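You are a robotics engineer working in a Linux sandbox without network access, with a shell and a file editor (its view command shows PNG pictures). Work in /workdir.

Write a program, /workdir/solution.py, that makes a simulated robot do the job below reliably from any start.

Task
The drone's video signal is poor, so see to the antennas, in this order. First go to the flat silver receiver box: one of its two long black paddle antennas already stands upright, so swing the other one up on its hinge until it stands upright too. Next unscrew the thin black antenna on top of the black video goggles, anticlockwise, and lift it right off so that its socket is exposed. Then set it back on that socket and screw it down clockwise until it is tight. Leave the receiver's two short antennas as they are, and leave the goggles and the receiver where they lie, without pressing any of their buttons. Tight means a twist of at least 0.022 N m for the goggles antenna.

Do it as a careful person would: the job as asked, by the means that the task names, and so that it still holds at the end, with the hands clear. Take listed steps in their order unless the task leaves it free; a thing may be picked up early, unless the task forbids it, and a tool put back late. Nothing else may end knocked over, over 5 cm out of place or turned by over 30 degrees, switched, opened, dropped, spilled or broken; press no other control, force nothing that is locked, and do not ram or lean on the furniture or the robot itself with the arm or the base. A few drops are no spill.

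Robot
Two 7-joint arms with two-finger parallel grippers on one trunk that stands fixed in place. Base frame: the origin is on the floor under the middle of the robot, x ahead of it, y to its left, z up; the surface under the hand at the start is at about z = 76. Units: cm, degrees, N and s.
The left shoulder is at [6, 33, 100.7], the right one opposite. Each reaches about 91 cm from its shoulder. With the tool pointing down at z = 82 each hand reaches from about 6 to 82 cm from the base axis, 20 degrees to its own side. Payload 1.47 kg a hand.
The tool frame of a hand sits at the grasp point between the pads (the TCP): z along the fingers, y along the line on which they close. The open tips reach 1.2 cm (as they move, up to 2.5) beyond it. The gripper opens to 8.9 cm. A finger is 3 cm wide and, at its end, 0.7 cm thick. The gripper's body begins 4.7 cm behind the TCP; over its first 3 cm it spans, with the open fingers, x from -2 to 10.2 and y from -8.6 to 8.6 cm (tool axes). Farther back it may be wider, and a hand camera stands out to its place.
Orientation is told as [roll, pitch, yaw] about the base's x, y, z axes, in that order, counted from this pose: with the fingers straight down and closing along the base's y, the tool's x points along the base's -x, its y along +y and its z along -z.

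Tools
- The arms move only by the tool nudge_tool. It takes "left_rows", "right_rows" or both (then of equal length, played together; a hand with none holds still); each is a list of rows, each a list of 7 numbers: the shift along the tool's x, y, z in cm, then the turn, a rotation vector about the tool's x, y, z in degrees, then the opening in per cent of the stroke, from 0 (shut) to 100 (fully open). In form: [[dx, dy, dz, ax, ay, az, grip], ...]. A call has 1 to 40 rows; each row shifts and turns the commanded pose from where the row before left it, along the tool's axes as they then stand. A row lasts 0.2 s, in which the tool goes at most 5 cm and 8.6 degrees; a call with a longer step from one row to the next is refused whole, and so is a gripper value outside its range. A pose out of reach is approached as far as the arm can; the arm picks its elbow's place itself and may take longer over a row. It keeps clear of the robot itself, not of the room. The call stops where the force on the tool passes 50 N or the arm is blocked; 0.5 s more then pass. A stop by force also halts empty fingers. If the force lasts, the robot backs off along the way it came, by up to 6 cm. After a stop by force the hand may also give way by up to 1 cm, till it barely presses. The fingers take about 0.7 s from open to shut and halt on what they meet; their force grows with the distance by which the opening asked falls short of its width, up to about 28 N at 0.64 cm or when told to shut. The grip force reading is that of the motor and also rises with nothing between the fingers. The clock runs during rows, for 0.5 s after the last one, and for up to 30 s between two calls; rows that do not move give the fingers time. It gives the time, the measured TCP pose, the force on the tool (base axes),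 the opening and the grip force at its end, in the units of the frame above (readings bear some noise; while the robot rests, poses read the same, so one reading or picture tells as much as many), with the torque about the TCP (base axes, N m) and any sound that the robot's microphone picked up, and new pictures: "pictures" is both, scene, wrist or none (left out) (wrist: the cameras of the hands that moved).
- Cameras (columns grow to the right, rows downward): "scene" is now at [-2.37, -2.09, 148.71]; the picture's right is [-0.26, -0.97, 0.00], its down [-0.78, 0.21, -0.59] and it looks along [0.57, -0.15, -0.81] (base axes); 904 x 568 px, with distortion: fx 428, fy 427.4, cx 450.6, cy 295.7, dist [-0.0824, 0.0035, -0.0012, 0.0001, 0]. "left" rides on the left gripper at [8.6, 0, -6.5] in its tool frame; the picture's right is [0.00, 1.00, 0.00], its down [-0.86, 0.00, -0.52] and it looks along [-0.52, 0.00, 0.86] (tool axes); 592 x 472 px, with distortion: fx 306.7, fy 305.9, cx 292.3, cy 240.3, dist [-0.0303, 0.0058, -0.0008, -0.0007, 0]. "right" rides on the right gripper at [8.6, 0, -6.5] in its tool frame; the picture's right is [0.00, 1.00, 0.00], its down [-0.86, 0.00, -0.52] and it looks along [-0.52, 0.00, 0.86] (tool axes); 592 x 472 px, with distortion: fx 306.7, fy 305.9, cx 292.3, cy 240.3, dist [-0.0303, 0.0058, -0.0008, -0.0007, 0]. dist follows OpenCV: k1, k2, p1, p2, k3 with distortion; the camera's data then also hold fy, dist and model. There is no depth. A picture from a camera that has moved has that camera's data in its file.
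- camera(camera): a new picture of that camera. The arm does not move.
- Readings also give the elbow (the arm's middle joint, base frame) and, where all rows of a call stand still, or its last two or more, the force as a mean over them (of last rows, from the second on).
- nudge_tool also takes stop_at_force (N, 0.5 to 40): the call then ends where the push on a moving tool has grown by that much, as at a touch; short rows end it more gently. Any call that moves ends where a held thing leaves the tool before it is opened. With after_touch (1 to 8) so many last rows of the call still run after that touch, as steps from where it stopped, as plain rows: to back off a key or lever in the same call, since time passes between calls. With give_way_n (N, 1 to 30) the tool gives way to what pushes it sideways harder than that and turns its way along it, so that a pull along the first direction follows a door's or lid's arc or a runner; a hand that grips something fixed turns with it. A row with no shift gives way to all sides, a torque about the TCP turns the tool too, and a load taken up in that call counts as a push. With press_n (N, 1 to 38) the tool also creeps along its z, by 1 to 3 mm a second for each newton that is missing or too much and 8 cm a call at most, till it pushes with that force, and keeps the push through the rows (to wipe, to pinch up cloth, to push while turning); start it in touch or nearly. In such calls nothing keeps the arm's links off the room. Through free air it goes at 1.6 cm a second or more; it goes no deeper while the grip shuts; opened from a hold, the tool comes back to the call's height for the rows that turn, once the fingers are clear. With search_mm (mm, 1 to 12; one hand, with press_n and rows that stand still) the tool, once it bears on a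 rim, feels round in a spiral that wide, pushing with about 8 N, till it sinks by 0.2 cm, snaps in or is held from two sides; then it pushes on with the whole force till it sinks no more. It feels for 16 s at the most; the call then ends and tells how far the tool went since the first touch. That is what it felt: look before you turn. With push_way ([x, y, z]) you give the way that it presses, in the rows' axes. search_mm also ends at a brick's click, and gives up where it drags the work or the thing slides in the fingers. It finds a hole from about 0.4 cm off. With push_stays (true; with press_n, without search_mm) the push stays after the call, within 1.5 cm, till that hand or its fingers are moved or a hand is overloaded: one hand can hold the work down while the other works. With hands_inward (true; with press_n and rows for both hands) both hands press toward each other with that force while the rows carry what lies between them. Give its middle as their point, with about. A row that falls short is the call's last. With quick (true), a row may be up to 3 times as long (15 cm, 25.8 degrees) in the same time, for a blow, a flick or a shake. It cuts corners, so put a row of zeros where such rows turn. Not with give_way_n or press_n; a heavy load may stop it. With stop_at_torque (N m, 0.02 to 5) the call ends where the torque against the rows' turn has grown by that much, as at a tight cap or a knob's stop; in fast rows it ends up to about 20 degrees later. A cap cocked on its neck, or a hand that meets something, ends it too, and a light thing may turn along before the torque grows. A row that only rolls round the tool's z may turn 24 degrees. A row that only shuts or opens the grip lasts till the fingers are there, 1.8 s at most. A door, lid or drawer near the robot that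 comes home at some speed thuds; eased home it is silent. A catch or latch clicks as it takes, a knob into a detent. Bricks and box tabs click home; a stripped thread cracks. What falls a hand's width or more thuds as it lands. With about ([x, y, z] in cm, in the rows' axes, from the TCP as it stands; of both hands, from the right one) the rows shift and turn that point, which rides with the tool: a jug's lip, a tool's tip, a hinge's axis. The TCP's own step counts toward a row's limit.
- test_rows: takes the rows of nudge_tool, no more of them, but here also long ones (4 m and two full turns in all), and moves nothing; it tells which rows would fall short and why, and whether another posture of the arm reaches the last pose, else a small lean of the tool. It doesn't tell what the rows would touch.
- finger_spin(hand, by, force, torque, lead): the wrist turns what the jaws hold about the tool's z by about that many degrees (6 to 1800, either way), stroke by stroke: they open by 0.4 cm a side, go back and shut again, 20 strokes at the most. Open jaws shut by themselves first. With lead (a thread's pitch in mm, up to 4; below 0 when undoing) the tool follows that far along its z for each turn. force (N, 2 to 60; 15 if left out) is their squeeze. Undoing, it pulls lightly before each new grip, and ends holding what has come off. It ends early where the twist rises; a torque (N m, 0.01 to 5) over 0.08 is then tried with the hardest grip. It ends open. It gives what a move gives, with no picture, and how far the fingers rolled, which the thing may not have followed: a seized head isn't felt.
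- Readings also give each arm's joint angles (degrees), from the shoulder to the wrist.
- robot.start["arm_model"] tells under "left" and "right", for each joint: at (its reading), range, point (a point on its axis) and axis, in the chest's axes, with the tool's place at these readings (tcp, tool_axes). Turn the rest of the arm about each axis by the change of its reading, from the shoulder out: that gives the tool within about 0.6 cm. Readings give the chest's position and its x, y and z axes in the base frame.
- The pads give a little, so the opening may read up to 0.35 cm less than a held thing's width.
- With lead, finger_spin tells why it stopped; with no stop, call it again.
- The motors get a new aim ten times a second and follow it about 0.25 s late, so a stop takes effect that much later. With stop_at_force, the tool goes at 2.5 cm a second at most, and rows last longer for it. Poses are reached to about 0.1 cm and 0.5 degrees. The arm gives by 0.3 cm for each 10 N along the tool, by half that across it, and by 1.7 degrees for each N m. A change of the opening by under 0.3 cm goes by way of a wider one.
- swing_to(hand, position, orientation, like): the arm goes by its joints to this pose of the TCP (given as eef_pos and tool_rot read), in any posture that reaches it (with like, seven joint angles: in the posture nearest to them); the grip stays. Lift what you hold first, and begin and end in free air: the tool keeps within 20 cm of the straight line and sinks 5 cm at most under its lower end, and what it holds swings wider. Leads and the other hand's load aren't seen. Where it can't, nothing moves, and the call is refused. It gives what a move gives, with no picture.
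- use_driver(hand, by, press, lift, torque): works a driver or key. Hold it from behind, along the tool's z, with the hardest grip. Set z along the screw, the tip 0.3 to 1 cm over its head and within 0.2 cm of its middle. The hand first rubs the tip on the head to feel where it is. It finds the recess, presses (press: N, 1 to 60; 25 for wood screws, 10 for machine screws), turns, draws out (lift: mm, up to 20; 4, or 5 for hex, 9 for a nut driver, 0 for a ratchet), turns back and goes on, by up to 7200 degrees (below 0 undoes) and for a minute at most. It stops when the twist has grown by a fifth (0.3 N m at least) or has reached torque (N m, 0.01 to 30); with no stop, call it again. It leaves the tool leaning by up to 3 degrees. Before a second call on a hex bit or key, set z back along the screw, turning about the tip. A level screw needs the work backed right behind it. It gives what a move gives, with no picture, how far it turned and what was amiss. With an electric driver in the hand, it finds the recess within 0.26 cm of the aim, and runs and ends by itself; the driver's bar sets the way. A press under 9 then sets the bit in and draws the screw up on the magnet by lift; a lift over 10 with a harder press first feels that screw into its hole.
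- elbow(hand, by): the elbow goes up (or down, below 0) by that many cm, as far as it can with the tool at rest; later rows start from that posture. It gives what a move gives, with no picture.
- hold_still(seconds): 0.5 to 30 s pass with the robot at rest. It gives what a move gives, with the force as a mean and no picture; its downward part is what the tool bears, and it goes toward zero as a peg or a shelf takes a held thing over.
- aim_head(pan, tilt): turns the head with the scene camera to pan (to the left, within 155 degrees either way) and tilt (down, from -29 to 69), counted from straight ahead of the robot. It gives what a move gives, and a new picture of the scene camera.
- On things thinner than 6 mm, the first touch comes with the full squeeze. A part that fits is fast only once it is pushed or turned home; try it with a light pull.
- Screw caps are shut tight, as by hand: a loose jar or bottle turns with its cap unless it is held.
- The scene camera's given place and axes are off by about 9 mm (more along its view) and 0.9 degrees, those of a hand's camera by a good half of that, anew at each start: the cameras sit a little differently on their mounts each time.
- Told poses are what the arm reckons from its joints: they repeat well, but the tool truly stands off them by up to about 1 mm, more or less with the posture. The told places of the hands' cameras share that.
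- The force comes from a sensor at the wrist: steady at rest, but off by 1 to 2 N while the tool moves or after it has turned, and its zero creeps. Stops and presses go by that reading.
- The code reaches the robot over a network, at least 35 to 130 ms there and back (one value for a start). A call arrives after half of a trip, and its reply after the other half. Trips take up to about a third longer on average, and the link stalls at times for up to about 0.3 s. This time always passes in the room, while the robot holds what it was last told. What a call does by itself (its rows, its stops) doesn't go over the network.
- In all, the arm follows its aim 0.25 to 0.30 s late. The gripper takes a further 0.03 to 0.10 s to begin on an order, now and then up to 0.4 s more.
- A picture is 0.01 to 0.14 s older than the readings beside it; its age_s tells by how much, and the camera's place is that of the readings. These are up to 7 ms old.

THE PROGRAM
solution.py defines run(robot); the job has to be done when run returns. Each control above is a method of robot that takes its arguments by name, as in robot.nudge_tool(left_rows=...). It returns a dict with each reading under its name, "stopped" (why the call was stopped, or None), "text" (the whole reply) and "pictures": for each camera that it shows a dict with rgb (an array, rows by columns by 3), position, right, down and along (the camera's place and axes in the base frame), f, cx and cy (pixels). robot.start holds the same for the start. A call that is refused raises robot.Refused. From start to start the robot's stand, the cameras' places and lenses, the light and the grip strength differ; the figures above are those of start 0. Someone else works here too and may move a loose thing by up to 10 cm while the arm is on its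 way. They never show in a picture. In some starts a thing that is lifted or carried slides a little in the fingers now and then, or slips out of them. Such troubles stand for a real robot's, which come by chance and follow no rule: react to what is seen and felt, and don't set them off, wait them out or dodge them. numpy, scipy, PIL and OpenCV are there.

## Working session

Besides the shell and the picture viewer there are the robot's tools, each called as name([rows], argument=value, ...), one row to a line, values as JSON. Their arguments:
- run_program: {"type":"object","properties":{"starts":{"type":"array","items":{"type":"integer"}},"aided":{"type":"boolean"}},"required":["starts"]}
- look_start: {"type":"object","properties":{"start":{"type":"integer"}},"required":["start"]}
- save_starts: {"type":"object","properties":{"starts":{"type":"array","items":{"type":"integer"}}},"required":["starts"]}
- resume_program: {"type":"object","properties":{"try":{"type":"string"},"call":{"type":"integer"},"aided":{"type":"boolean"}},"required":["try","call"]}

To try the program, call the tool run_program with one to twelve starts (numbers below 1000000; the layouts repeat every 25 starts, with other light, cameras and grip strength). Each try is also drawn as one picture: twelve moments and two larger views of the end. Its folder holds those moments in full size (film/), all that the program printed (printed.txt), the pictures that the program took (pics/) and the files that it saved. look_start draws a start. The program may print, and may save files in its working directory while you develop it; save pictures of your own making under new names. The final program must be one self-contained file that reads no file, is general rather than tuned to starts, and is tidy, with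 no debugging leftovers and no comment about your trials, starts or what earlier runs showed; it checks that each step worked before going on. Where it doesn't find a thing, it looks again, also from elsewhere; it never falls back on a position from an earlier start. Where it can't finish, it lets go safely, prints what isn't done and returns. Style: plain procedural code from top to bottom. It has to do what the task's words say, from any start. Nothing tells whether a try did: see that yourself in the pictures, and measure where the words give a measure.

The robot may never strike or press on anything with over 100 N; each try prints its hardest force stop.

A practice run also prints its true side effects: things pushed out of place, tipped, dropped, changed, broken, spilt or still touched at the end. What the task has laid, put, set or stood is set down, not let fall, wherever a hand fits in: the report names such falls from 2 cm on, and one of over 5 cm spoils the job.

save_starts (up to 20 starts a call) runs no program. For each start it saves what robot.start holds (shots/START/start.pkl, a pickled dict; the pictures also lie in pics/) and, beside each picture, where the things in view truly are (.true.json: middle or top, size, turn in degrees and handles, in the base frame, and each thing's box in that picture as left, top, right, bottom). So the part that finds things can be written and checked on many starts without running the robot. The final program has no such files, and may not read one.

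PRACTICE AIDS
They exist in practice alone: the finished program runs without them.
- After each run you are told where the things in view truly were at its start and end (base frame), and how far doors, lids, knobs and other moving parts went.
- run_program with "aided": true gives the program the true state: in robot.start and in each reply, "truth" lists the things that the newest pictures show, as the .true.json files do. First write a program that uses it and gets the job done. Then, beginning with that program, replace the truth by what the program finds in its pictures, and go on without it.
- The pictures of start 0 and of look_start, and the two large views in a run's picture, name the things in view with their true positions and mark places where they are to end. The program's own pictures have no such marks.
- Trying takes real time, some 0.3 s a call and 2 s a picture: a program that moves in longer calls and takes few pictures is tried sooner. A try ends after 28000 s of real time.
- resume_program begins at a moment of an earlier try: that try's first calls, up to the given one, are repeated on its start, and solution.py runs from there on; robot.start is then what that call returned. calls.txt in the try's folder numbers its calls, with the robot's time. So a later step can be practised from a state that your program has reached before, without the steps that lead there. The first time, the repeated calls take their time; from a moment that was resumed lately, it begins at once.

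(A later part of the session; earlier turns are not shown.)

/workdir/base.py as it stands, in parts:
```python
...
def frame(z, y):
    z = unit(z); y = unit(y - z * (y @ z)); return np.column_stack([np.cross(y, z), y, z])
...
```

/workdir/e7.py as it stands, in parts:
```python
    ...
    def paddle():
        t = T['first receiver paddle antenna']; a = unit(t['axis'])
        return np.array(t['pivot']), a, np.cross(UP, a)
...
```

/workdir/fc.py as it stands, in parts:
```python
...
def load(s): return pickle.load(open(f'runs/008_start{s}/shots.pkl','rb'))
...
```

View /workdir/v/a.png

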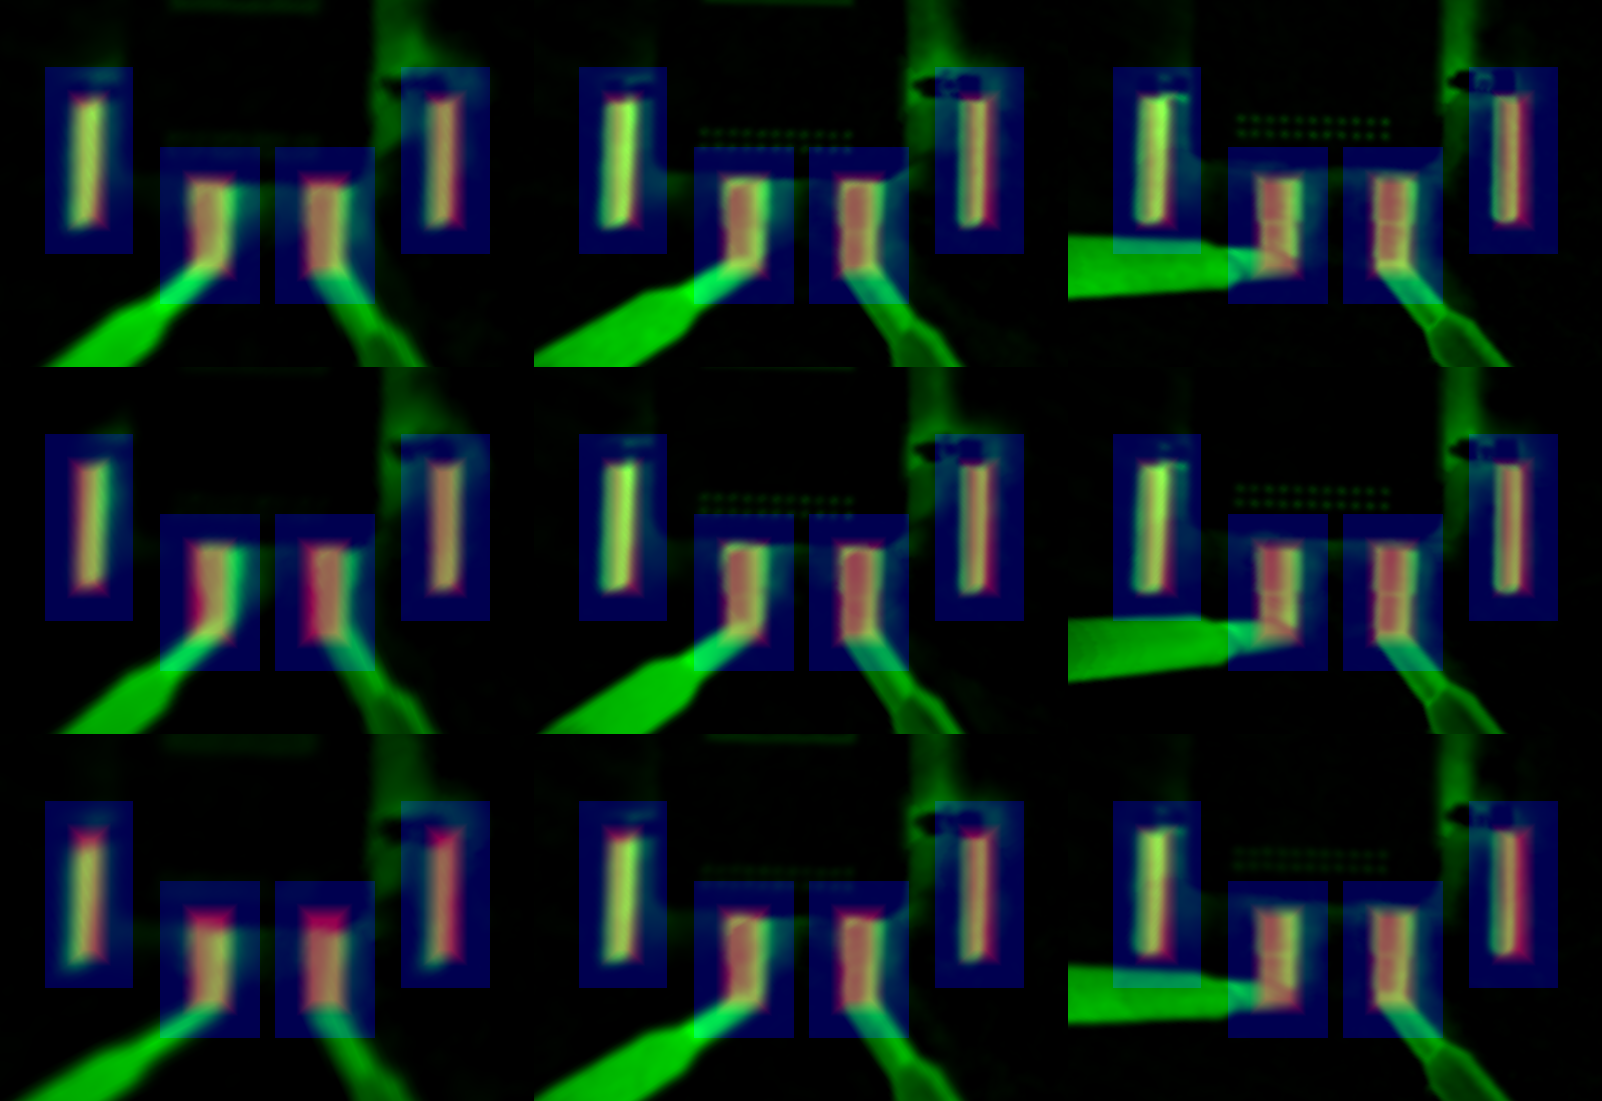

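```bash
cd /workdir && cat > main.py <<'E'
"""Stands the receiver's lying paddle antenna up, then takes the goggles' antenna off and refits it.

Lengths are in cm and angles in degrees. A pose is (position, 3 x 3 tool axes) in the base frame.
A place is (x, y, yaw) of a thing on the table.
"""
import cv2
import numpy as np
from scipy import ndimage
from scipy.optimize import minimize
from scipy.spatial.transform import Rotation

UP = np.array([0.0, 0.0, 1.0])
TABLE = 76.0
TRAVEL_HEIGHT = TABLE + 32
OPEN, SHUT = 100, 0
CAMERA = np.array([8.6, 0.0, -6.5])
CAMERA_SIGHT = np.array([-0.5174, 0.0, 0.8557])
FINGERTIP = np.array([1.47, 5.14, 1.03])  # outer corner of an open finger, in the tool frame

# A thing is known by a flat pattern of bars (x, y, size in x, size in y) at a height over the table,
# darker (shade -1) or lighter (shade 1) than their surroundings; grain is the scale of its detail.
# The receiver's bars are its short antennas and its paddles' mounts, counted from between the hinges.
RECEIVER = dict(name='receiver', height=1.15, shade=-1, grain=1.6, bars=[
    (-3.2, 5.35, 3.8, 0.85), (-3.2, -5.35, 3.8, 0.85), (-1.2, 1.72, 3.0, 1.25), (-1.2, -1.72, 3.0, 1.25)])
# The goggles' bars are the words beside their buttons, counted from the antenna's socket.
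GOGGLES = dict(name='goggles', height=8.34, shade=1, grain=0.6, bars=[
    (-0.67, 1.35, 0.22, 1.15), (-0.58, -1.25, 0.22, 0.62), (-0.40, -2.07, 0.22, 0.94),
    (-0.35, -3.21, 0.22, 0.58), (-0.29, -4.36, 0.22, 0.94), (-0.31, -5.52, 0.22, 0.76),
    (-0.39, -7.48, 0.22, 0.94), (-0.39, -9.0, 0.22, 0.56)])
GOOD_MATCH = 0.6

# Outlines of the antennas as (distance from the hinge, radius).
PADDLE = [(d, 0.45) for d in (1, 1.5, 2)] + [(d, 0.65) for d in np.arange(3.5, 13, 0.5)]
WHIP = [(d, 0.44) for d in np.arange(0.6, 3.3, 0.2)] + [(d, 0.27) for d in np.arange(4.1, 5.8, 0.2)]
HINGE_OFFSET = 1.72
PADDLE_REACH = 13.15  # from the hinge to the middle of the paddle's round end
WHIP_HINGE = 2.12  # over the goggles' top
WHIP_SLOPE = 75.5
GRIP_HEIGHT = 3.96  # over the goggles' top: the pads reach the barrel and the palm clears the tip
THREAD_PITCH = 0.07
TIGHT = 0.022


# ---------------------------------------------------------------- geometry

def require(condition, problem):
    if not condition:
        raise RuntimeError(problem)


def unit(v):
    return v / np.linalg.norm(v, axis=-1, keepdims=True)


def turn(axis, angle):
    return Rotation.from_rotvec(unit(axis) * angle, degrees=True).as_matrix()


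def heading(azimuth, elevation=0.0):
    a, e = np.broadcast_arrays(np.radians(azimuth), np.radians(elevation))
    return np.stack([np.cos(a) * np.cos(e), np.sin(a) * np.cos(e), np.sin(e)], -1)


def tool_axes(roll, pitch, yaw):
    return Rotation.from_euler('xyz', [roll, pitch, yaw], degrees=True).as_matrix() * [-1, 1, -1]


def origin(thing, place):
    return np.array([place[0], place[1], TABLE + thing['height']])


def viewing_pose(target, yaw, pitch, distance):
    axes = tool_axes(0, pitch, yaw)
    return target - axes @ (CAMERA + CAMERA_SIGHT * distance), axes


def climb(score, start, steps):
    """The nearest maximum of score and its value."""
    simplex = np.vstack([np.zeros(len(steps)), np.eye(len(steps))])
    best = minimize(lambda v: -score(start + v * steps), simplex[0], method='Nelder-Mead',
                    options=dict(initial_simplex=simplex, xatol=0.02, fatol=1e-4))
    return start + best.x * steps, -best.fun


# ---------------------------------------------------------------- moving and feeling

def reading(hand, name):
    return np.array(hand['reply'][hand['name'] + '_' + name])


def measured_pose(hand):
    return reading(hand, 'eef_pos'), tool_axes(*reading(hand, 'tool_rot'))


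def rows_through(hand, poses, step, angle):
    rows = []
    for (p, axes), (q, next_axes) in zip([hand['goal']] + poses, poses):
        twist = Rotation.from_matrix(axes.T @ next_axes).as_rotvec(degrees=True)
        n = int(np.ceil(max(1, np.linalg.norm(q - p) / step, np.linalg.norm(twist) / angle)))
        for k in range(n):
            now = axes @ Rotation.from_rotvec(twist * k / n, degrees=True).as_matrix()
            rows.append(np.r_[(q - p) @ now / n, twist / n, hand['grip']].tolist())
    return rows


def play(robot, hand, rows, **guards):
    hand['reply'] = robot.nudge_tool(**{hand['name'] + '_rows': rows}, **guards)
    return not hand['reply']['stopped'] and 'out of reach' not in hand['reply']['text']


def move(robot, hand, poses, step=4.0, angle=8.0, **guards):
    """Takes the tool through the poses; False if it was stopped or fell short."""
    rows = rows_through(hand, poses, step, angle)
    arrived = all(play(robot, hand, rows[i:i + 40], **guards) for i in range(0, len(rows), 40))
    hand['goal'] = poses[-1] if arrived else measured_pose(hand)
    return arrived


def shift(robot, hand, by, **options):
    position, axes = hand['goal']
    return move(robot, hand, [(position + by, axes)], **options)


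def rest(robot, hand):
    """Lets the hand settle; returns the upward force and the anticlockwise twist on it."""
    play(robot, hand, [[0, 0, 0, 0, 0, 0, hand['grip']]] * 5)
    return reading(hand, 'ft_force')[2], reading(hand, 'moment')[2]


def set_grip(robot, hand, grip):
    hand['grip'] = grip
    rest(robot, hand)


def park(robot, hand):
    """Raises the hand and draws it back to its own side."""
    position, axes = hand['goal']
    above = np.array([position[0] - 3, position[1], max(position[2], TRAVEL_HEIGHT)])
    home = np.array([38.0, 30.0 * hand['side'], TRAVEL_HEIGHT])
    move(robot, hand, [(above, axes), (home, axes)])
    posture = [5, -25, 0, 125, 0, 80, 140 * hand['side']]  # leaves the wrist nearly a full clockwise turn
    hand['reply'] = robot.swing_to(hand=hand['name'], position=home.tolist(), orientation=[0, 0, -40], like=posture)
    hand['goal'] = home, tool_axes(0, 0, -40)


# ---------------------------------------------------------------- hand cameras

def look(robot, hand):
    rest(robot, hand)
    view = dict(robot.camera(camera=hand['name'])['pictures'][hand['name']])
    grey = view['rgb'].mean(2).astype(np.float32)
    view.update(grey=grey, light=np.log(cv2.GaussianBlur(grey, (0, 0), 0.8) + 10),
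                pose=measured_pose(hand), mount=hand['mount'])
    return view


def fingertip_corner(grey):
    """The pixel of the outer corner of the finger on the left, or None if its outline isn't clean."""
    left, upper = 50, 265
    patch = ndimage.gaussian_filter(grey[upper:385, left:250], 0.7)
    level = np.percentile(patch, [5, 75]).mean()
    blobs, count = ndimage.label(patch < level)
    finger = blobs == np.bincount(blobs[-1], minlength=count + 2)[1:].argmax() + 1
    top = (finger.sum(1) >= 8).argmax()
    if not 4 <= top <= 90 or not 14 < finger[top + 3].sum() < 38:
        return None
    rows = top + np.arange(4, 24)
    first = finger[rows].argmax(1)
    if first.min() < 1 or first.max() > 160:
        return None
    side = first - (level - patch[rows, first]) / (patch[rows, first - 1] - patch[rows, first])
    line = np.polyfit(rows, side, 1)
    if np.std(side - np.polyval(line, rows)) > 0.3 or not -0.8 < line[0] < -0.2:
        return None
    columns = int(np.polyval(line, top)) + np.arange(4, 12)
    first = finger[:, columns].argmax(0)
    end = first - (level - patch[first, columns]) / (patch[first - 1, columns] - patch[first, columns])
    return (left + np.polyval(line, end.mean()), upper + end.mean()) if end.std() < 0.4 else None


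def fingertip_rays(views):
    """The camera's rays to both fingertips; dark things behind them drop out over several views."""
    grey, lens = np.max([view['grey'] for view in views], 0), views[0]
    left, right = fingertip_corner(grey), fingertip_corner(grey[:, ::-1])
    if left is None or right is None:
        return None
    pixels = np.array([[left], [(grey.shape[1] - 1 - right[0], right[1])]], float)
    matrix = np.array([[lens['f'], 0, lens['cx']], [0, lens['fy'], lens['cy']], [0, 0, 1]])
    return np.c_[cv2.undistortPoints(pixels, matrix, np.array(lens['dist'], float))[:, 0], [1, 1]]


def set_mount(mount, skew):
    """Places the tool in the camera's frame from the fingertips, which leave two angles (skew) open."""
    left, right = mount['rays']
    normal = np.cross(left, right)
    y = turn(normal, skew[0]) @ unit(np.cross(normal, UP))
    x = turn(y, skew[1]) @ unit(np.cross(y, [0, CAMERA_SIGHT[0], CAMERA_SIGHT[2]]))
    depths = np.linalg.lstsq(np.column_stack([-left, right]), 2 * FINGERTIP[1] * y, rcond=None)[0]
    mount['axes'] = np.column_stack([x, y, np.cross(x, y)])
    mount['eye'] = FINGERTIP - depths[1] * right @ mount['axes']


def calibrate_camera(robot, hand):
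    position, views = hand['goal'][0], []
    for pitch, yaw in ((20, -25), (0, -40), (15, -70), (10, -110), (25, -160), (10, -240), (0, -290)):
        move(robot, hand, [(position, tool_axes(0, pitch, yaw))])
        views.append(look(robot, hand))
        hand['mount']['rays'] = fingertip_rays(views)
        if hand['mount']['rays'] is not None:
            set_mount(hand['mount'], (0, 0))
            park(robot, hand)
            return
    raise RuntimeError(f"the {hand['name']} camera does not show its fingertips")


def eye(view):
    position, axes = view['pose']
    return position + axes @ view['mount']['eye']


def project(view, points):
    local = (points - eye(view)) @ (view['pose'][1] @ view['mount']['axes'].T)
    x, y = np.moveaxis(local[..., :2] / np.maximum(local[..., 2:], 0.1), -1, 0)
    k1, k2, p1, p2, k3 = view['dist']
    r2 = np.minimum(x * x + y * y, 2.0)
    gain = 1 + r2 * (k1 + r2 * (k2 + r2 * k3)) + 2 * (p1 * y + p2 * x)
    return np.stack([view['f'] * (x * gain + p2 * r2) + view['cx'],
                     view['fy'] * (y * gain + p1 * r2) + view['cy']], -1)


def sample(view, image, points, outside=0.0):
    pixels = project(view, points)
    return ndimage.map_coordinates(image, [pixels[..., 1], pixels[..., 0]], order=1, cval=outside)


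# ---------------------------------------------------------------- finding things

def stencil(thing, x, y):
    """How much of a bar covers each point of the thing's own frame, and which points are near one."""
    gap = np.min([np.maximum(abs(x - bx) - dx / 2, abs(y - by) - dy / 2) for bx, by, dx, dy in thing['bars']], 0)
    return np.clip(0.5 - 4 * gap / thing['grain'], 0, 1), gap < 0.45 * thing['grain']


def marks(view, thing, near):
    """The picture reduced to details as narrow and as dark or light as the thing's bars."""
    size = 2 * int(thing['grain'] * view['f'] / np.linalg.norm(near - eye(view))) + 1
    disc = cv2.getStructuringElement(cv2.MORPH_ELLIPSE, (size, size))
    return cv2.morphologyEx(thing['shade'] * view['light'], cv2.MORPH_TOPHAT, disc)


def matcher(views, thing, near):
    """A function that gives, for a place, the correlation of the thing's pattern with the views."""
    x, y = np.mgrid[-11:11:thing['grain'] / 12, -11:11:thing['grain'] / 12]
    ink, used = stencil(thing, x, y)
    points, ink = np.stack([x, y, 0 * x], -1)[used], unit(ink[used] - ink[used].mean())
    images = [marks(view, thing, origin(thing, near)) for view in views]

    def match(place):
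        world = points @ turn(UP, place[2]).T + origin(thing, place)
        seen = np.array([sample(view, image, world) for view, image in zip(views, images)])
        return np.mean(seen @ ink / np.sqrt(len(ink) * (seen.var(1) + 0.001)))
    return match


def track(view, thing, place):
    """The thing's place in a view, if it is still close to the given one; else None."""
    match, step = matcher([view], thing, place), thing['grain'] / 3
    nearby = [place + [i * step, j * step, k] for i in range(-3, 4) for j in range(-3, 4) for k in (-4, 0, 4)]
    place, score = climb(match, max(nearby, key=match), np.array([step / 2, step / 2, 1]))
    return place if score > GOOD_MATCH else None


def search(view, thing, centre):
    """The thing's place within 22 cm of a point, at any yaw; else None."""
    cell = thing['grain'] / 5
    x, y = np.mgrid[-22:22:cell, -22:22:cell]
    ground = origin(thing, centre) + np.stack([x, y, 0 * x], -1)
    plan = sample(view, marks(view, thing, origin(thing, centre)), ground)
    n = int(10 / cell)
    x, y = np.mgrid[-n:n + 1, -n:n + 1] * cell
    candidates = []
    for yaw in range(-180, 180, 3):
        cos, sin, _ = heading(yaw)
        ink, used = stencil(thing, cos * x + sin * y, cos * y - sin * x)
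        weight = used / used.sum()
        variance = cv2.filter2D(plan * plan, -1, weight) - cv2.filter2D(plan, -1, weight) ** 2
        score = cv2.filter2D(plan, -1, (ink - ink[used].mean()) * weight) / np.sqrt(variance + 0.003)
        candidates.append((score.max(), *ground.reshape(-1, 3)[score.argmax(), :2], yaw))
    return track(view, thing, np.array(max(candidates)[1:]))


def survey(robot, hand, thing):
    """Looks over the table from one spot after another until the thing shows."""
    for x, y, yaw in ((58, 22, -40), (52, 32, -25), (55, 10, -25), (58, 25, -130), (55, 48, -40), (50, -8, -40)):
        centre = np.array([x, y * hand['side'], TABLE + thing['height']])
        position, axes = viewing_pose(centre, yaw, 0, (TRAVEL_HEIGHT - CAMERA[2] - centre[2]) / CAMERA_SIGHT[2])
        move(robot, hand, [(position, axes)])
        place = search(look(robot, hand), thing, centre)
        if place is not None:
            return place
    raise RuntimeError(f"the {thing['name']} could not be found")


def reconcile(views, thing, place):
    """Trims the camera's mount so that views from several sides agree on the thing's place.

    Returns that place, or None if the thing was moved between them.
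    """
    places = [track(view, thing, place) for view in views]
    if any(p is None for p in places) or np.ptp(places, axis=0)[:2].max() > thing['grain']:
        return None
    match, mount = matcher(views, thing, place), views[0]['mount']

    def agreement(guess):
        set_mount(mount, guess[3:])
        return match(guess[:3])
    best, _ = climb(agreement, np.r_[np.mean(places, 0), 0, 0], np.array([0.1, 0.1, 1, 0.7, 0.7]))
    set_mount(mount, best[3:])
    return best[:3]


def rod_contrast(views, root, way, outline):
    """How much darker than its surroundings (up to 1) a rod looks that runs from root along way."""
    along, radius = np.transpose(outline)
    points = root[..., None, :] + way[..., None, :] * along[:, None]
    edges = []
    for view in views:
        sight = points - eye(view)
        across = unit(np.cross(way[..., None, :], sight))
        margin = 2 * np.linalg.norm(sight, axis=-1) / view['f']
        for side in (across, -across):
            inner = sample(view, view['light'], points + side * (radius - margin)[..., None], np.nan)
            outer = sample(view, view['light'], points + side * (radius + margin)[..., None], np.nan)
            edges.append(np.nan_to_num(np.tanh(outer - inner)).mean(-1))
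    return np.mean(edges, 0)


# ---------------------------------------------------------------- the receiver's paddle

def measure_paddle(views, hinge):
    azimuth, elevation = np.mgrid[-180:180:2.0, 0:91:2.0].reshape(2, -1)
    best = rod_contrast(views, hinge, heading(azimuth, elevation), PADDLE).argmax()
    angles, contrast = climb(lambda a: rod_contrast(views, hinge, heading(*a), PADDLE),
                             np.array([azimuth[best], elevation[best]]), np.array([3, 1]))
    return dict(hinge=hinge, azimuth=angles[0], elevation=angles[1], way=heading(*angles), contrast=contrast)


def inspect_receiver(robot, hand):
    """The receiver's place and its two paddles."""
    for _ in range(4):
        place, views = survey(robot, hand, RECEIVER), []
        target = origin(RECEIVER, place) + 3 * UP
        for yaw, pitch, distance in ((-120, 10, 33), (-30, 10, 33), (-30, -25, 30)):
            move(robot, hand, [viewing_pose(target, yaw, pitch, distance)])
            views.append(look(robot, hand))
        place = reconcile(views[:2], RECEIVER, place)
        if place is not None:
            across = HINGE_OFFSET * heading(place[2] + 90)
            paddles = [measure_paddle(views, origin(RECEIVER, place) + side) for side in (across, -across)]
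            if min(paddle['contrast'] for paddle in paddles) > 0.35:
                return place, paddles
    raise RuntimeError("the receiver's paddles could not be made out")


def hook_pose(hinge, azimuth, elevation, lean, gap=0.0):
    """The back of the shut fingers under the paddle's end, with the hand leaning along the hinge."""
    outward, axis = heading(azimuth), heading(azimuth - 90)
    fingers = heading(azimuth - 90, lean - 90)
    slope = np.interp(elevation, [14, 90], [50, 90])
    axes = turn(axis, slope - 90) @ np.column_stack([np.cross(outward, fingers), outward, fingers])
    reach = PADDLE_REACH + np.interp(elevation, [30, 70], [0.4, 0])
    return hinge + reach * heading(azimuth, elevation) + axes @ [0, 1.2 + gap, -1.0], axes


def swing_up(robot, hand, paddle, azimuth, end):
    """Lifts the paddle by its end along its arc, unless it is no longer where it was seen."""
    hinge, outward = paddle['hinge'], heading(azimuth)
    elevation = np.degrees(np.arctan2(paddle['way'][2], paddle['way'] @ outward))
    first = max(elevation - 4, 13)  # any lower, and the fingertips would touch what lies under the paddle
    for lean in (30, 40, 50):
        arc = [hook_pose(hinge, azimuth, e, lean) for e in np.linspace(first, end, 28)]
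        position, axes = arc[0]
        way_in = [(position + 3 * outward + 6 * UP, axes), (position + 2 * outward, axes), arc[0]]
        back = 12 * heading(azimuth + 90) + 5 * UP
        approach = [(way_in[0][0] + back, axes), way_in[0]]
        rows = rows_through(hand, approach + arc[::3], 100, 90)
        if 'fall short' not in robot.test_rows(**{hand['name'] + '_rows': rows})['text']:
            break
    else:
        raise RuntimeError('the paddle is out of reach')
    set_grip(robot, hand, SHUT)
    move(robot, hand, approach)
    offsets = np.arange(-3, 3, 0.1)
    contrast = rod_contrast([look(robot, hand)], hinge + offsets[:, None] * axes[:, 1], paddle['way'], PADDLE)
    in_place = contrast.max() > 0.25 and abs(offsets[contrast.argmax()]) < 0.6
    if in_place and move(robot, hand, way_in[1:], step=0.5, stop_at_force=4):
        move(robot, hand, arc[1:], stop_at_force=6)
        shift(robot, hand, 2 * outward, step=1)
    shift(robot, hand, back)
    set_grip(robot, hand, OPEN)


def raise_paddle(robot, hand):
    place, paddles = inspect_receiver(robot, hand)
    lying = int(paddles[1]['way'][2] < paddles[0]['way'][2])
    bearing = paddles[lying]['azimuth'] - place[2]
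    for end in (93, 94, 95, 96):
        swing_up(robot, hand, paddles[lying], place[2] + bearing, end)
        place, paddles = inspect_receiver(robot, hand)
        if min(paddle['elevation'] for paddle in paddles) > 86.5:
            return
    raise RuntimeError('the paddle does not stand upright')


# ---------------------------------------------------------------- the goggles' antenna

def grip_pose(screw, rise=0.0):
    height = GRIP_HEIGHT + THREAD_PITCH * screw['undone'] / 360 + rise
    return origin(GOGGLES, screw['place']) + height * UP, tool_axes(0, 0, screw['yaw'])


def roll_to(robot, hand, screw, yaw, angle, torque):
    """Turns the hand about the antenna, following the thread if it holds it; False if the twist stopped it."""
    position, holding, by = hand['goal'][0], hand['grip'] == SHUT, yaw - screw['yaw']
    parts = np.linspace(0, by, int(abs(by) // 90) + 2)[1:]
    poses = [(position + holding * THREAD_PITCH * a / 360 * UP, tool_axes(0, 0, screw['yaw'] + a)) for a in parts]
    arrived = move(robot, hand, poses, angle=angle, stop_at_torque=torque)
    reached = yaw if arrived else reading(hand, 'tool_rot')[2] % 360 - 360
    screw['undone'] += holding * (reached - screw['yaw'])
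    screw['yaw'] = reached
    return arrived


def straddle_antenna(robot, hand):
    """Brings the open fingers down round the antenna and measures its axis and the way that it bends."""
    for _ in range(4):
        place = survey(robot, hand, GOGGLES)
        # Strokes end where the camera looks across the row of words, not along it.
        end = max(range(-30, -130, -10), key=lambda yaw: min(abs((place[2] - yaw) % 180 - 90), 40))
        screw = dict(place=place, yaw=end, end=end, undone=0.0)
        move(robot, hand, [grip_pose(screw, 15), grip_pose(screw, 7)])
        views = [look(robot, hand)]
        screw['place'] = track(views[0], GOGGLES, place)
        if screw['place'] is not None and move(robot, hand, [grip_pose(screw)], step=0.5, stop_at_force=4):
            for yaw in (end, end - 240, end - 180):
                require(roll_to(robot, hand, screw, yaw, 16, 0.4), 'the hand has no room to turn')
                views.append(look(robot, hand))
            screw['place'] = reconcile(views[1:], GOGGLES, screw['place'])
            if screw['place'] is not None:
                root, azimuths = origin(GOGGLES, screw['place']) + WHIP_HINGE * UP, np.arange(360)
                contrast = rod_contrast(views, root, heading(azimuths, WHIP_SLOPE), WHIP)
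                if contrast.max() > 0.25:
                    return screw, azimuths[contrast.argmax()]
        shift(robot, hand, 8 * UP)
        park(robot, hand)
    raise RuntimeError("the goggles' antenna could not be made out")


def regrip(robot, hand, screw, yaw):
    """Lets go, turns the hand to yaw, centres it on the socket as now seen and grips."""
    set_grip(robot, hand, OPEN)
    require(roll_to(robot, hand, screw, yaw, 16, 0.4), 'the hand has no room to turn')
    place = track(look(robot, hand), GOGGLES, screw['place'])
    if place is not None:
        screw['place'] = place
    move(robot, hand, [grip_pose(screw)])
    set_grip(robot, hand, SHUT)
    require(0.6 < reading(hand, 'width') < 1.5, 'the antenna is not between the fingers')


def holds_on(robot, hand):
    """Whether the antenna resists a light pull."""
    before, _ = rest(robot, hand)
    shift(robot, hand, 0.3 * UP)
    after, _ = rest(robot, hand)
    shift(robot, hand, -0.3 * UP)
    return before - after > 1.5


def socket_shows(view, place):
    x, y = np.mgrid[-0.5:0.5:0.04, -0.5:0.5:0.04]
    red, _, blue = np.moveaxis(view['rgb'].astype(float), -1, 0)
    gold = sample(view, red - blue, origin(GOGGLES, place) + np.stack([x, y, 0 * x + 0.3], -1)) > 25
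    return gold.mean() > 0.1


def take_antenna_off(robot, hand):
    screw, bend = straddle_antenna(robot, hand)
    start = screw['end'] - (screw['end'] - bend) % 180  # the pads must close across the bend
    for _ in range(12):
        regrip(robot, hand, screw, start)
        require(roll_to(robot, hand, screw, screw['end'], 8, 0.4), 'the antenna does not turn')
        if not holds_on(robot, hand):
            break
        start = screw['end'] - 180
    else:
        raise RuntimeError('the antenna does not come off')
    look(robot, hand)
    shift(robot, hand, 5 * UP, step=0.5)
    require(socket_shows(look(robot, hand), screw['place']), 'the socket does not show')
    return screw


def screw_antenna_on(robot, hand, screw):
    shift(robot, hand, -4 * UP, step=0.5)
    look(robot, hand)
    shift(robot, hand, -1.1 * UP, step=0.2, stop_at_force=5)
    look(robot, hand)
    seated = screw['undone']
    for _ in range(80):
        if screw['yaw'] <= screw['end'] - 180:
            regrip(robot, hand, screw, screw['yaw'] + 180)
        pace = 5 if seated - screw['undone'] < 440 else 1.5
        if not roll_to(robot, hand, screw, max(screw['yaw'] - 20, screw['end'] - 180), pace, 2 * TIGHT):
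            _, held = rest(robot, hand)
            set_grip(robot, hand, OPEN)
            _, free = rest(robot, hand)
            look(robot, hand)
            if held - free > 1.5 * TIGHT:
                print(f'The antenna is tight at {held - free:.3f} N m.', seated - screw['undone'])
                shift(robot, hand, 10 * UP)
                return
            set_grip(robot, hand, SHUT)
    raise RuntimeError('the antenna does not get tight')


def run(robot):
    left, right = (dict(name=name, side=side, reply=robot.start, grip=OPEN, mount={})
                   for name, side in (('left', 1), ('right', -1)))
    for hand in (right, left):
        hand['goal'] = measured_pose(hand)
        park(robot, hand)
        calibrate_camera(robot, hand)
    raise_paddle(robot, left)
    park(robot, left)
    screw = take_antenna_off(robot, right)
    screw_antenna_on(robot, right, screw)
    park(robot, right)
E
cat > dev.py <<'E'


# ---- practice logging
import pickle, time, traceback
np.set_printoptions(precision=2, suppress=True, linewidth=160)
_SH = []; _T = {}
class _Spy:
    def __init__(s, r): s.r = r; s.start = r.start; s.Refused = r.Refused; s.n = 0; s.last = r.start
    def __getattr__(s, name):
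        def call(**kw):
            r = getattr(s.r, name)(**kw); s.n += 1
            if name == 'camera':
                c = kw['camera']
                _SH.append(dict(n=s.n, cam=c, pic=r['pictures'][c], truth=r.get('truth'), r={k: v for k, v in s.last.items() if k not in ('pictures', 'truth', 'arm_model')}))
                print(f'  #{s.n} pic[{len(_SH)-1}] {c}')
                for t in r.get('truth') or []:
                    d = {k: t[k] for k in ('centre', 'yaw', 'tilt', 'foot_top_z', 'now') if k in t}
                    if _T.get(t['name'], None if t['name'] in ('goggles antenna', 'video receiver') else d) != d and 'strap' not in t['name']: print('      TRUTH', t['name'], *d.values())
                    _T[t['name']] = d
            elif name == 'test_rows': print('  test', r['text'][:150])
            else:
                s.last = r
                h = kw.get('hand') or ('left' if 'left_rows' in kw else 'right')
                extra = [l for l in r['text'].split('\n') if l and not l.startswith(('left', 'right', 'chest', 'clock', 'head'))]
                print(f'  #{s.n}', h[0], len(kw.get(h + '_rows', [])), *(r[h + '_' + k] for k in ('eef_pos', 'tool_rot', 'ft_force')), r[h + '_moment'][2], 'w', r[h + '_width'], r['stopped'] or '', extra or '')
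            return r
        return call
def _trace(name):
    f = globals()[name]
    def g(*a, **k):
        out = f(*a, **k)
        print('>', name, out if name != 'reconcile' else (out, a[0][0]['mount']['eye']))
        return out
    globals()[name] = g
for _n in ('climb', 'reconcile', 'holds_on', 'socket_shows', 'straddle_antenna', 'survey'):
    if _n in globals(): _trace(_n)
_look = look
def look(robot, hand):
    v = _look(robot, hand); _SH[-1]['mount'] = hand['mount']; return v
_run = run
def run(robot):
    try: _run(_Spy(robot))
    except Exception: print(traceback.format_exc())
    pickle.dump(_SH, open('shots.pkl', 'wb'))
    print('.' * 2500)
E
cat > t4.py <<'E'
import pickle,time,numpy as np,cv2
import main as M
np.set_printoptions(precision=2,suppress=True,linewidth=150)
def mkview(x,mount):
    v=dict(x['pic']);g=v['rgb'].mean(2).astype(np.float32);h=x['cam']
    v.update(grey=g,light=np.log(cv2.GaussianBlur(g,(0,0),.8)+10),pose=(np.array(x['r'][h+'_eef_pos']),M.tool_axes(*x['r'][h+'_tool_rot'])),mount=mount);return v
def tru(S,n): return [t for x in S for t in x['truth'] if t['name']==n][0]
if __name__=='__main__':
  c0=M.climb
  def cl(*a):
    o=c0(*a);print('   climb',o[0],round(o[1],2));return o
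  M.climb=cl
  for s in (1,4,5):
    S=pickle.load(open(f'runs/008_start{s}/shots.pkl','rb'))
    for c,th in (('left',M.RECEIVER),('right',M.GOGGLES)):
        m={};W=[mkview(x,m) for x in S if x['cam']==c and x['tag']!='pre']
        m['rays']=M.fingertip_rays(W+[dict(grey=cv2.imread(f'runs/008_start{s}/pics/000_{c}.png').mean(2))]);M.set_mount(m,(0,0));print(s,c,m['eye'])
        t=time.time();p=M.search(W[0],th,[58,22 if c=='left' else -22]);print(time.time()-t)
        p=M.reconcile(W[1:3] if c=='left' else W[5:],th,p)
        if c=='left':
            for sd in (1,-1): M.measure_paddle(W[1:4],M.origin(th,p)+sd*1.72*M.heading(p[2]+90))
E
python3 t4.py
```

```text
1 left [ 8.21  0.91 -6.2 ]
   climb [62.33 23.56 26.01] 0.73
0.625713586807251
   climb [62.21 23.53 25.9 ] 0.74
   climb [61.91 23.4  25.48] 0.74
   climb [61.92 23.66 25.5   0.12 -0.72] 0.74
   climb [68.53 13.01] 0.53
   climb [-57.95  89.15] 0.75
1 right [ 8.49  0.01 -6.39]
   climb [ 53.53 -21.67  10.93] 0.82
4.562874794006348
   climb [ 53.58 -21.81  10.93] 0.94
   climb [ 53.58 -21.76  11.32] 0.95
   climb [ 53.57 -21.77  11.18] 0.95
   climb [ 53.58 -21.78  10.95   0.66  -0.11] 0.95
4 left [ 8.35 -0.47 -6.34]
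   climb [61.73 23.98 25.94] 0.74
0.759401798248291
   climb [61.88 23.8  25.62] 0.74
   climb [61.95 23.81 25.48] 0.76
   climb [61.95 23.75 25.53  0.    0.19] 0.75
   climb [68.52 12.82] 0.54
   climb [-101.74   89.52] 0.75
4 right [ 8.12  0.44 -6.47]
   climb [ 53.44 -21.85  10.74] 0.88
4.51504921913147
   climb [ 53.6  -21.76  10.94] 0.93
   climb [ 53.58 -21.76  10.87] 0.93
   climb [ 53.57 -21.76  10.9 ] 0.94
   climb [ 53.58 -21.75  10.94  -0.16   0.31] 0.93
5 left [ 9.28  0.45 -7.  ]
   climb [62.86 18.44 26.15] 0.73
0.897942066192627
   climb [62.47 18.49 26.08] 0.74
   climb [61.98 18.16 25.39] 0.75
   climb [61.91 18.63 25.26  0.55 -1.31] 0.74
   climb [67.75 11.92] 0.49
   climb [-61.9   89.35] 0.73
5 right [ 8.1   0.19 -5.55]
   climb [ 53.93 -27.06  11.36] 0.82
4.02867579460144
   climb [ 53.55 -26.79  11.18] 0.94
   climb [ 53.64 -26.71  11.03] 0.95
   climb [ 53.69 -26.73  10.93] 0.95
   climb [ 53.64 -26.77  11.03   0.29  -1.14] 0.94
```

```bash
cd /workdir && cat main.py dev.py > solution.py
```

```text
(no output)
```

run_program(starts=[1], aided=true)

```text
start 1: the program ran to its end; ended at 215 s after 117 calls; force stops 0; side effects: none; picture: runs/009_start1/film.png
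truly, at the start (base frame, cm): first receiver paddle antenna middle [63.6, 31.1, 78.7], turned to 13.7 degrees (shut 14.0, open 90.0); video goggles middle [48.1, -27.3, 80.3], turned -79.0 degrees; goggles antenna middle [54.1, -21.6, 88.5], turned -79.0 degrees; goggles search button middle [53.4, -20.5, 84.3], slid to -0.0 (shut 0.0, open 0.1); goggles power button middle [54.1, -23.8, 84.2], slid to -0.0 (shut 0.0, open 0.1); goggles channel up button middle [54.4, -25.0, 84.2], slid to -0.0 (shut 0.0, open 0.1); goggles band up button middle [54.7, -26.1, 84.2], slid to -0.0 (shut 0.0, open 0.1); goggles menu button middle [54.9, -27.2, 84.2], slid to -0.0 (shut 0.0, open 0.1); camera power button middle [68.1, -2.7, 90.6], slid to -0.0 (shut 0.0, open 0.1); camera record button middle [65.9, 2.7, 90.6], slid to -0.0 (shut 0.0, open 0.1); goggles band down button middle [55.3, -29.2, 84.2], slid to -0.0 (shut 0.0, open 0.1); front right motor middle [68.7, -22.3, 97.0], turned to -0.0 degrees (shut 0.0, open 360.0); first goggles side strap middle [34.6, -21.2, 77.7], its own corners [[40.1, -20.1, 79.5], [38.8, -20.2, 81.6], [30.7, -26.9, 76.3], [33.1, -26.9, 76.3]], 59% lying open; action camera middle [68.1, 0.7, 90.1], turned -90.0 degrees; goggles channel down button middle [55.6, -30.7, 84.2], slid to -0.0 (shut 0.0, open 0.1); goggles top strap middle [37.6, -29.0, 80.2], its own corners [[39.8, -29.6, 84.3], [39.7, -27.2, 84.3], [34.7, -28.6, 76.3], [35.2, -30.9, 76.3]], 61% lying open
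truly, at the end (base frame, cm): first receiver paddle antenna middle [63.6, 31.1, 78.7], turned to 14.2 degrees (shut 14.0, open 90.0); video goggles middle [48.1, -27.3, 80.3], turned -79.0 degrees; second receiver paddle antenna middle [62.7, 22.0, 83.9], turned to 90.0 degrees (shut 13.0, open 90.0); first receiver stub antenna middle [56.7, 26.8, 77.2], turned to -0.0 degrees (shut 0.0, open 90.0); front left motor middle [68.7, 23.7, 97.0], turned to -0.0 degrees (shut 0.0, open 360.0); video receiver middle [56.0, 20.6, 77.0], turned -66.0 degrees; second receiver stub antenna middle [61.2, 17.1, 77.2], turned to -0.0 degrees (shut 0.0, open 90.0); goggles antenna middle [54.1, -21.6, 88.5], turned -79.0 degrees; goggles top strap middle [37.6, -29.0, 80.2], its own corners [[39.8, -29.6, 84.3], [39.7, -27.2, 84.3], [34.7, -28.6, 76.3], [35.2, -30.9, 76.3]], 61% lying open; primary touchpad button middle [71.9, 33.2, 76.9], slid to -0.0 (shut 0.0, open 0.1); goggles channel up button middle [54.4, -25.0, 84.2], slid to -0.0 (shut 0.0, open 0.1); goggles power button middle [54.1, -23.8, 84.2], slid to -0.0 (shut 0.0, open 0.1); goggles band down button middle [55.3, -29.2, 84.2], slid to -0.0 (shut 0.0, open 0.1); fn key middle [71.5, 39.2, 77.0], slid to -0.0 (shut 0.0, open 0.1); menu key middle [72.1, 37.6, 77.0], slid to -0.0 (shut 0.0, open 0.1); goggles channel down button middle [55.6, -30.7, 84.2], slid to -0.0 (shut 0.0, open 0.1)
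truly, parts that move: first receiver paddle antenna turns from 14 (shut) to 90 (open) degrees: 13.7 at the start, 13.7 to 14.2 on the way, 14.2 at the end; goggles search button slides from 0 (shut) to 1 (open) mm: -0 at the start, -0 to -0 on the way, -0 at the end; goggles power button slides from 0 (shut) to 1 (open) mm: -0 at the start, -0 to -0 on the way, -0 at the end; goggles channel up button slides from 0 (shut) to 1 (open) mm: -0 at the start, -0 to -0 on the way, -0 at the end; goggles band up button slides from 0 (shut) to 1 (open) mm: -0 at the start, -0 to -0 on the way, -0 at the end; goggles menu button slides from 0 (shut) to 1 (open) mm: -0 at the start, -0 to -0 on the way, -0 at the end; camera power button slides from 0 (shut) to 1 (open) mm: -0 at the start, -0 to -0 on the way, -0 at the end; camera record button slides from 0 (shut) to 1 (open) mm: -0 at the start, -0 to -0 on the way, -0 at the end
....................................................................................................................................................................................................................................................................................................................................................................................................................................................................................................................................................................................................................................................................................................................................................................................................................................................................................................................................................................................................................................................................................................................................................................................................................................................................................................................................................................................................................................................................................................................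...............................................................................................................................................................................................................................................................................................................................................................................................................................................................................................................................................................................................................................................................................................................................................................................................................................................................................................................................................................................................................................................................................
```

```bash
cd /workdir; head -75 runs/009_start1/printed.txt | cut -c1-220; tail -12 runs/009_start1/printed.txt | cut -c1-200
```

```text
  #1 r 9 [38.0, -30.02, 107.95] [0.1, -0.1, -0.1] [0.2, 0.1, 0.3] 0.01 w 8.88  
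  #2 r 0 [38.02, -30.01, 108.03] [0.0, -0.1, -40.0] [-1.1, -2.1, -0.1] 0.0 w 8.88  
  #3 r 4 [37.97, -30.0, 108.01] [0.1, 20.0, -24.9] [-1.0, -0.8, 0.2] -0.05 w 8.88  
  #4 r 5 [37.98, -30.01, 108.0] [0.0, 20.1, -25.0] [-0.6, -0.9, 0.2] -0.05 w 8.88  
  #5 pic[0] right
      TRUTH goggles antenna [54.1, -21.6, 88.5] -79.0 0 [84.5, 92.4]
      TRUTH video receiver [56.0, 20.6, 77.0] -66.0 0 [76.0, 78.0]
  #6 r 4 [38.05, -30.04, 108.01] [-0.1, -0.1, -40.1] [-0.6, -2.3, -0.1] -0.01 w 8.88  
  #7 r 5 [38.01, -30.0, 107.98] [-0.1, -0.1, -40.0] [-1.0, -2.2, -0.1] 0.0 w 8.88  
  #8 pic[1] right
  #9 r 2 [38.06, -29.99, 108.05] [-0.1, -0.1, -40.0] [-0.8, -2.0, -0.1] 0.0 w 8.88  
  #10 r 0 [38.05, -30.0, 107.98] [-0.1, -0.1, -40.0] [-1.0, -2.1, -0.2] 0.0 w 8.88  
  #11 l 5 [38.0, 30.07, 108.05] [-0.1, 0.0, -0.1] [-0.1, 0.3, 0.3] -0.01 w 8.88  
  #12 l 0 [38.0, 30.01, 107.96] [0.0, 0.1, -40.1] [1.8, 3.0, 1.5] -0.01 w 8.88  
  #13 l 4 [38.05, 29.98, 107.96] [0.1, 20.1, -25.0] [1.2, 2.5, 0.1] 0.15 w 8.88  
  #14 l 5 [38.01, 30.0, 108.01] [0.1, 20.0, -25.1] [1.0, 2.3, 0.8] 0.13 w 8.88  
  #15 pic[2] left
  #16 l 2 [37.97, 29.98, 107.97] [0.1, 20.1, -25.0] [1.2, 2.5, 0.8] 0.14 w 8.88  
  #17 l 0 [37.99, 29.99, 108.03] [0.0, 0.2, -40.2] [1.8, 2.6, 1.6] 0.0 w 8.88  
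  #18 l 3 [47.21, 31.0, 108.02] [0.0, 0.1, -40.1] [1.8, 2.8, 1.7] 0.0 w 8.88  
  #19 l 5 [47.31, 31.0, 107.97] [0.0, 0.2, -40.1] [1.5, 3.1, 1.7] -0.01 w 8.88  
  #20 pic[3] left
> climb (array([62.22, 23.54, 26.16]), np.float64(0.7535888795973541))
> survey [62.22 23.54 26.16]
  #21 l 11 [64.49, 27.5, 103.01] [-0.3, 10.0, -120.3] [4.0, 7.0, 3.7] 0.02 w 8.88  
  #22 l 5 [64.47, 27.52, 102.99] [-0.3, 10.0, -120.1] [4.4, 7.4, 3.8] 0.01 w 8.88  
  #23 pic[4] left
  #24 l 12 [58.25, 25.82, 103.0] [0.2, 10.3, -29.9] [1.2, 2.6, 1.1] 0.07 w 8.88  
  #25 l 5 [58.27, 25.81, 103.01] [0.1, 10.3, -30.0] [1.5, 2.6, 1.1] 0.08 w 8.88  
  #26 pic[5] left
  #27 l 5 [49.74, 30.71, 94.63] [-0.2, -25.0, -30.0] [1.2, 1.1, 2.4] -0.08 w 8.88  
  #28 l 5 [49.71, 30.76, 94.58] [0.1, -24.9, -30.1] [1.4, 1.2, 2.2] -0.11 w 8.88  
  #29 pic[6] left
> climb (array([61.8 , 23.31, 25.9 ]), np.float64(0.6578165091396868))
> climb (array([62.17, 23.48, 26.09]), np.float64(0.7595458035036825))
> climb (array([61.92, 23.58, 25.9 ,  0.11, -0.58]), np.float64(0.7074232603850574))
> reconcile (array([61.92, 23.58, 25.9 ]), array([ 8.14,  0.93, -6.27]))
> climb (array([68.83, 13.  ]), np.float64(0.5171236991882324))
> climb (array([144.54,  88.27]), np.float64(0.6017301082611084))
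  test every row is in reach
  #31 l 5 [49.71, 30.76, 94.58] [0.1, -24.9, -30.1] [1.3, 1.0, 2.4] -0.1 w 0.0  
  #32 l 10 [67.05, 41.87, 86.05] [-44.1, -22.5, -0.8] [0.7, -0.7, 1.7] -0.03 w 0.0  
  #33 l 5 [66.98, 41.8, 86.07] [-44.1, -22.6, -0.7] [0.2, -0.7, 1.9] 0.0 w 0.0  
  #34 pic[7] left
  #35 l 18 [65.97, 38.98, 80.09] [-44.1, -22.6, -0.7] [0.1, -0.3, -0.4] -0.01 w 0.0  
  #36 l 27 [60.84, 25.82, 91.13] [0.1, -29.9, -21.2] [0.9, 1.2, 0.2] -0.11 w 0.0  
  #37 l 2 [61.59, 27.66, 91.14] [0.0, -29.9, -21.2] [0.4, 1.2, 0.2] -0.1 w 0.0  
  #38 l 4 [50.4, 31.95, 96.16] [0.1, -30.0, -21.3] [0.7, 1.2, 0.3] -0.11 w 0.0  
  #39 l 5 [50.43, 31.99, 96.16] [0.1, -30.0, -21.2] [0.5, 1.2, 0.2] -0.09 w 8.88  
  #40 l 5 [47.26, 31.08, 108.09] [0.2, -0.1, -40.0] [1.7, 3.4, 0.3] 0.0 w 8.88  
  #41 l 5 [47.24, 30.98, 108.03] [0.2, 0.1, -40.1] [1.4, 3.4, 0.1] 0.01 w 8.88  
  #42 pic[8] left
      TRUTH first receiver paddle antenna [63.6, 31.1, 78.7] 14.2
> climb (array([61.9 , 23.7 , 25.82]), np.float64(0.7458126670978085))
> survey [61.9  23.7  25.82]
  #43 l 11 [64.19, 27.72, 103.01] [0.0, 9.8, -120.0] [4.1, 7.5, 2.1] 0.0 w 8.88  
  #44 l 5 [64.17, 27.71, 103.04] [0.1, 9.8, -119.9] [4.0, 7.3, 2.4] 0.0 w 8.88  
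  #45 pic[9] left
  #46 l 12 [57.9, 25.97, 103.09] [0.3, 10.1, -29.9] [0.6, 3.1, -0.1] 0.09 w 8.88  
  #47 l 5 [57.91, 25.96, 103.05] [0.2, 10.2, -30.1] [0.7, 2.8, -0.3] 0.09 w 8.88  
  #48 pic[10] left
  #49 l 5 [49.4, 30.82, 94.59] [-0.1, -24.9, -29.7] [1.1, 1.8, 0.5] -0.12 w 8.88  
  #50 l 5 [49.41, 30.84, 94.6] [0.0, -24.8, -29.7] [0.9, 1.7, 0.8] -0.11 w 8.88  
  #51 pic[11] left
> climb (array([61.91, 23.54, 25.57]), np.float64(0.6615678980548066))
> climb (array([61.93, 23.59, 25.91]), np.float64(0.7486527296644003))
> climb (array([61.91, 23.57, 25.78,  0.15, -0.6 ]), np.float64(0.7049636342053276))
> reconcile (array([61.91, 23.57, 25.78]), array([ 8.13,  0.94, -6.27]))
> climb (array([68.61, 13.43]), np.float64(0.512756884098053))
> climb (array([142.28,  88.49]), np.float64(0.5999455451965332))
  test every row is in reach
  #53 l 5 [49.41, 30.84, 94.6] [0.0, -24.8, -29.7] [0.5, 1.8, 0.6] -0.11 w 0.0  
  #54 l 10 [67.07, 41.84, 86.09] [-44.1, -22.4, -0.9] [-0.2, -0.1, 0.2] 0.04 w 0.0  
  #55 l 5 [67.04, 41.81, 86.11] [-44.1, -22.5, -0.7] [0.2, -0.2, -0.1] 0.0 w 0.0  
  #56 pic[12] left
Traceback (most recent call last):
  File "solution.py", line 580, in run
    try: _run(_Spy(robot))
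         ~~~~^^^^^^^^^^^^^
  File "solution.py", line 534, in run
    raise_paddle(robot, left)
    ~~~~~~~~~~~~^^^^^^^^^^^^^
  File "solution.py", line 412, in raise_paddle
    raise RuntimeError('the paddle does not stand upright')
RuntimeError: the paddle does not stand upright

........................................................................................................................................................................................................
```

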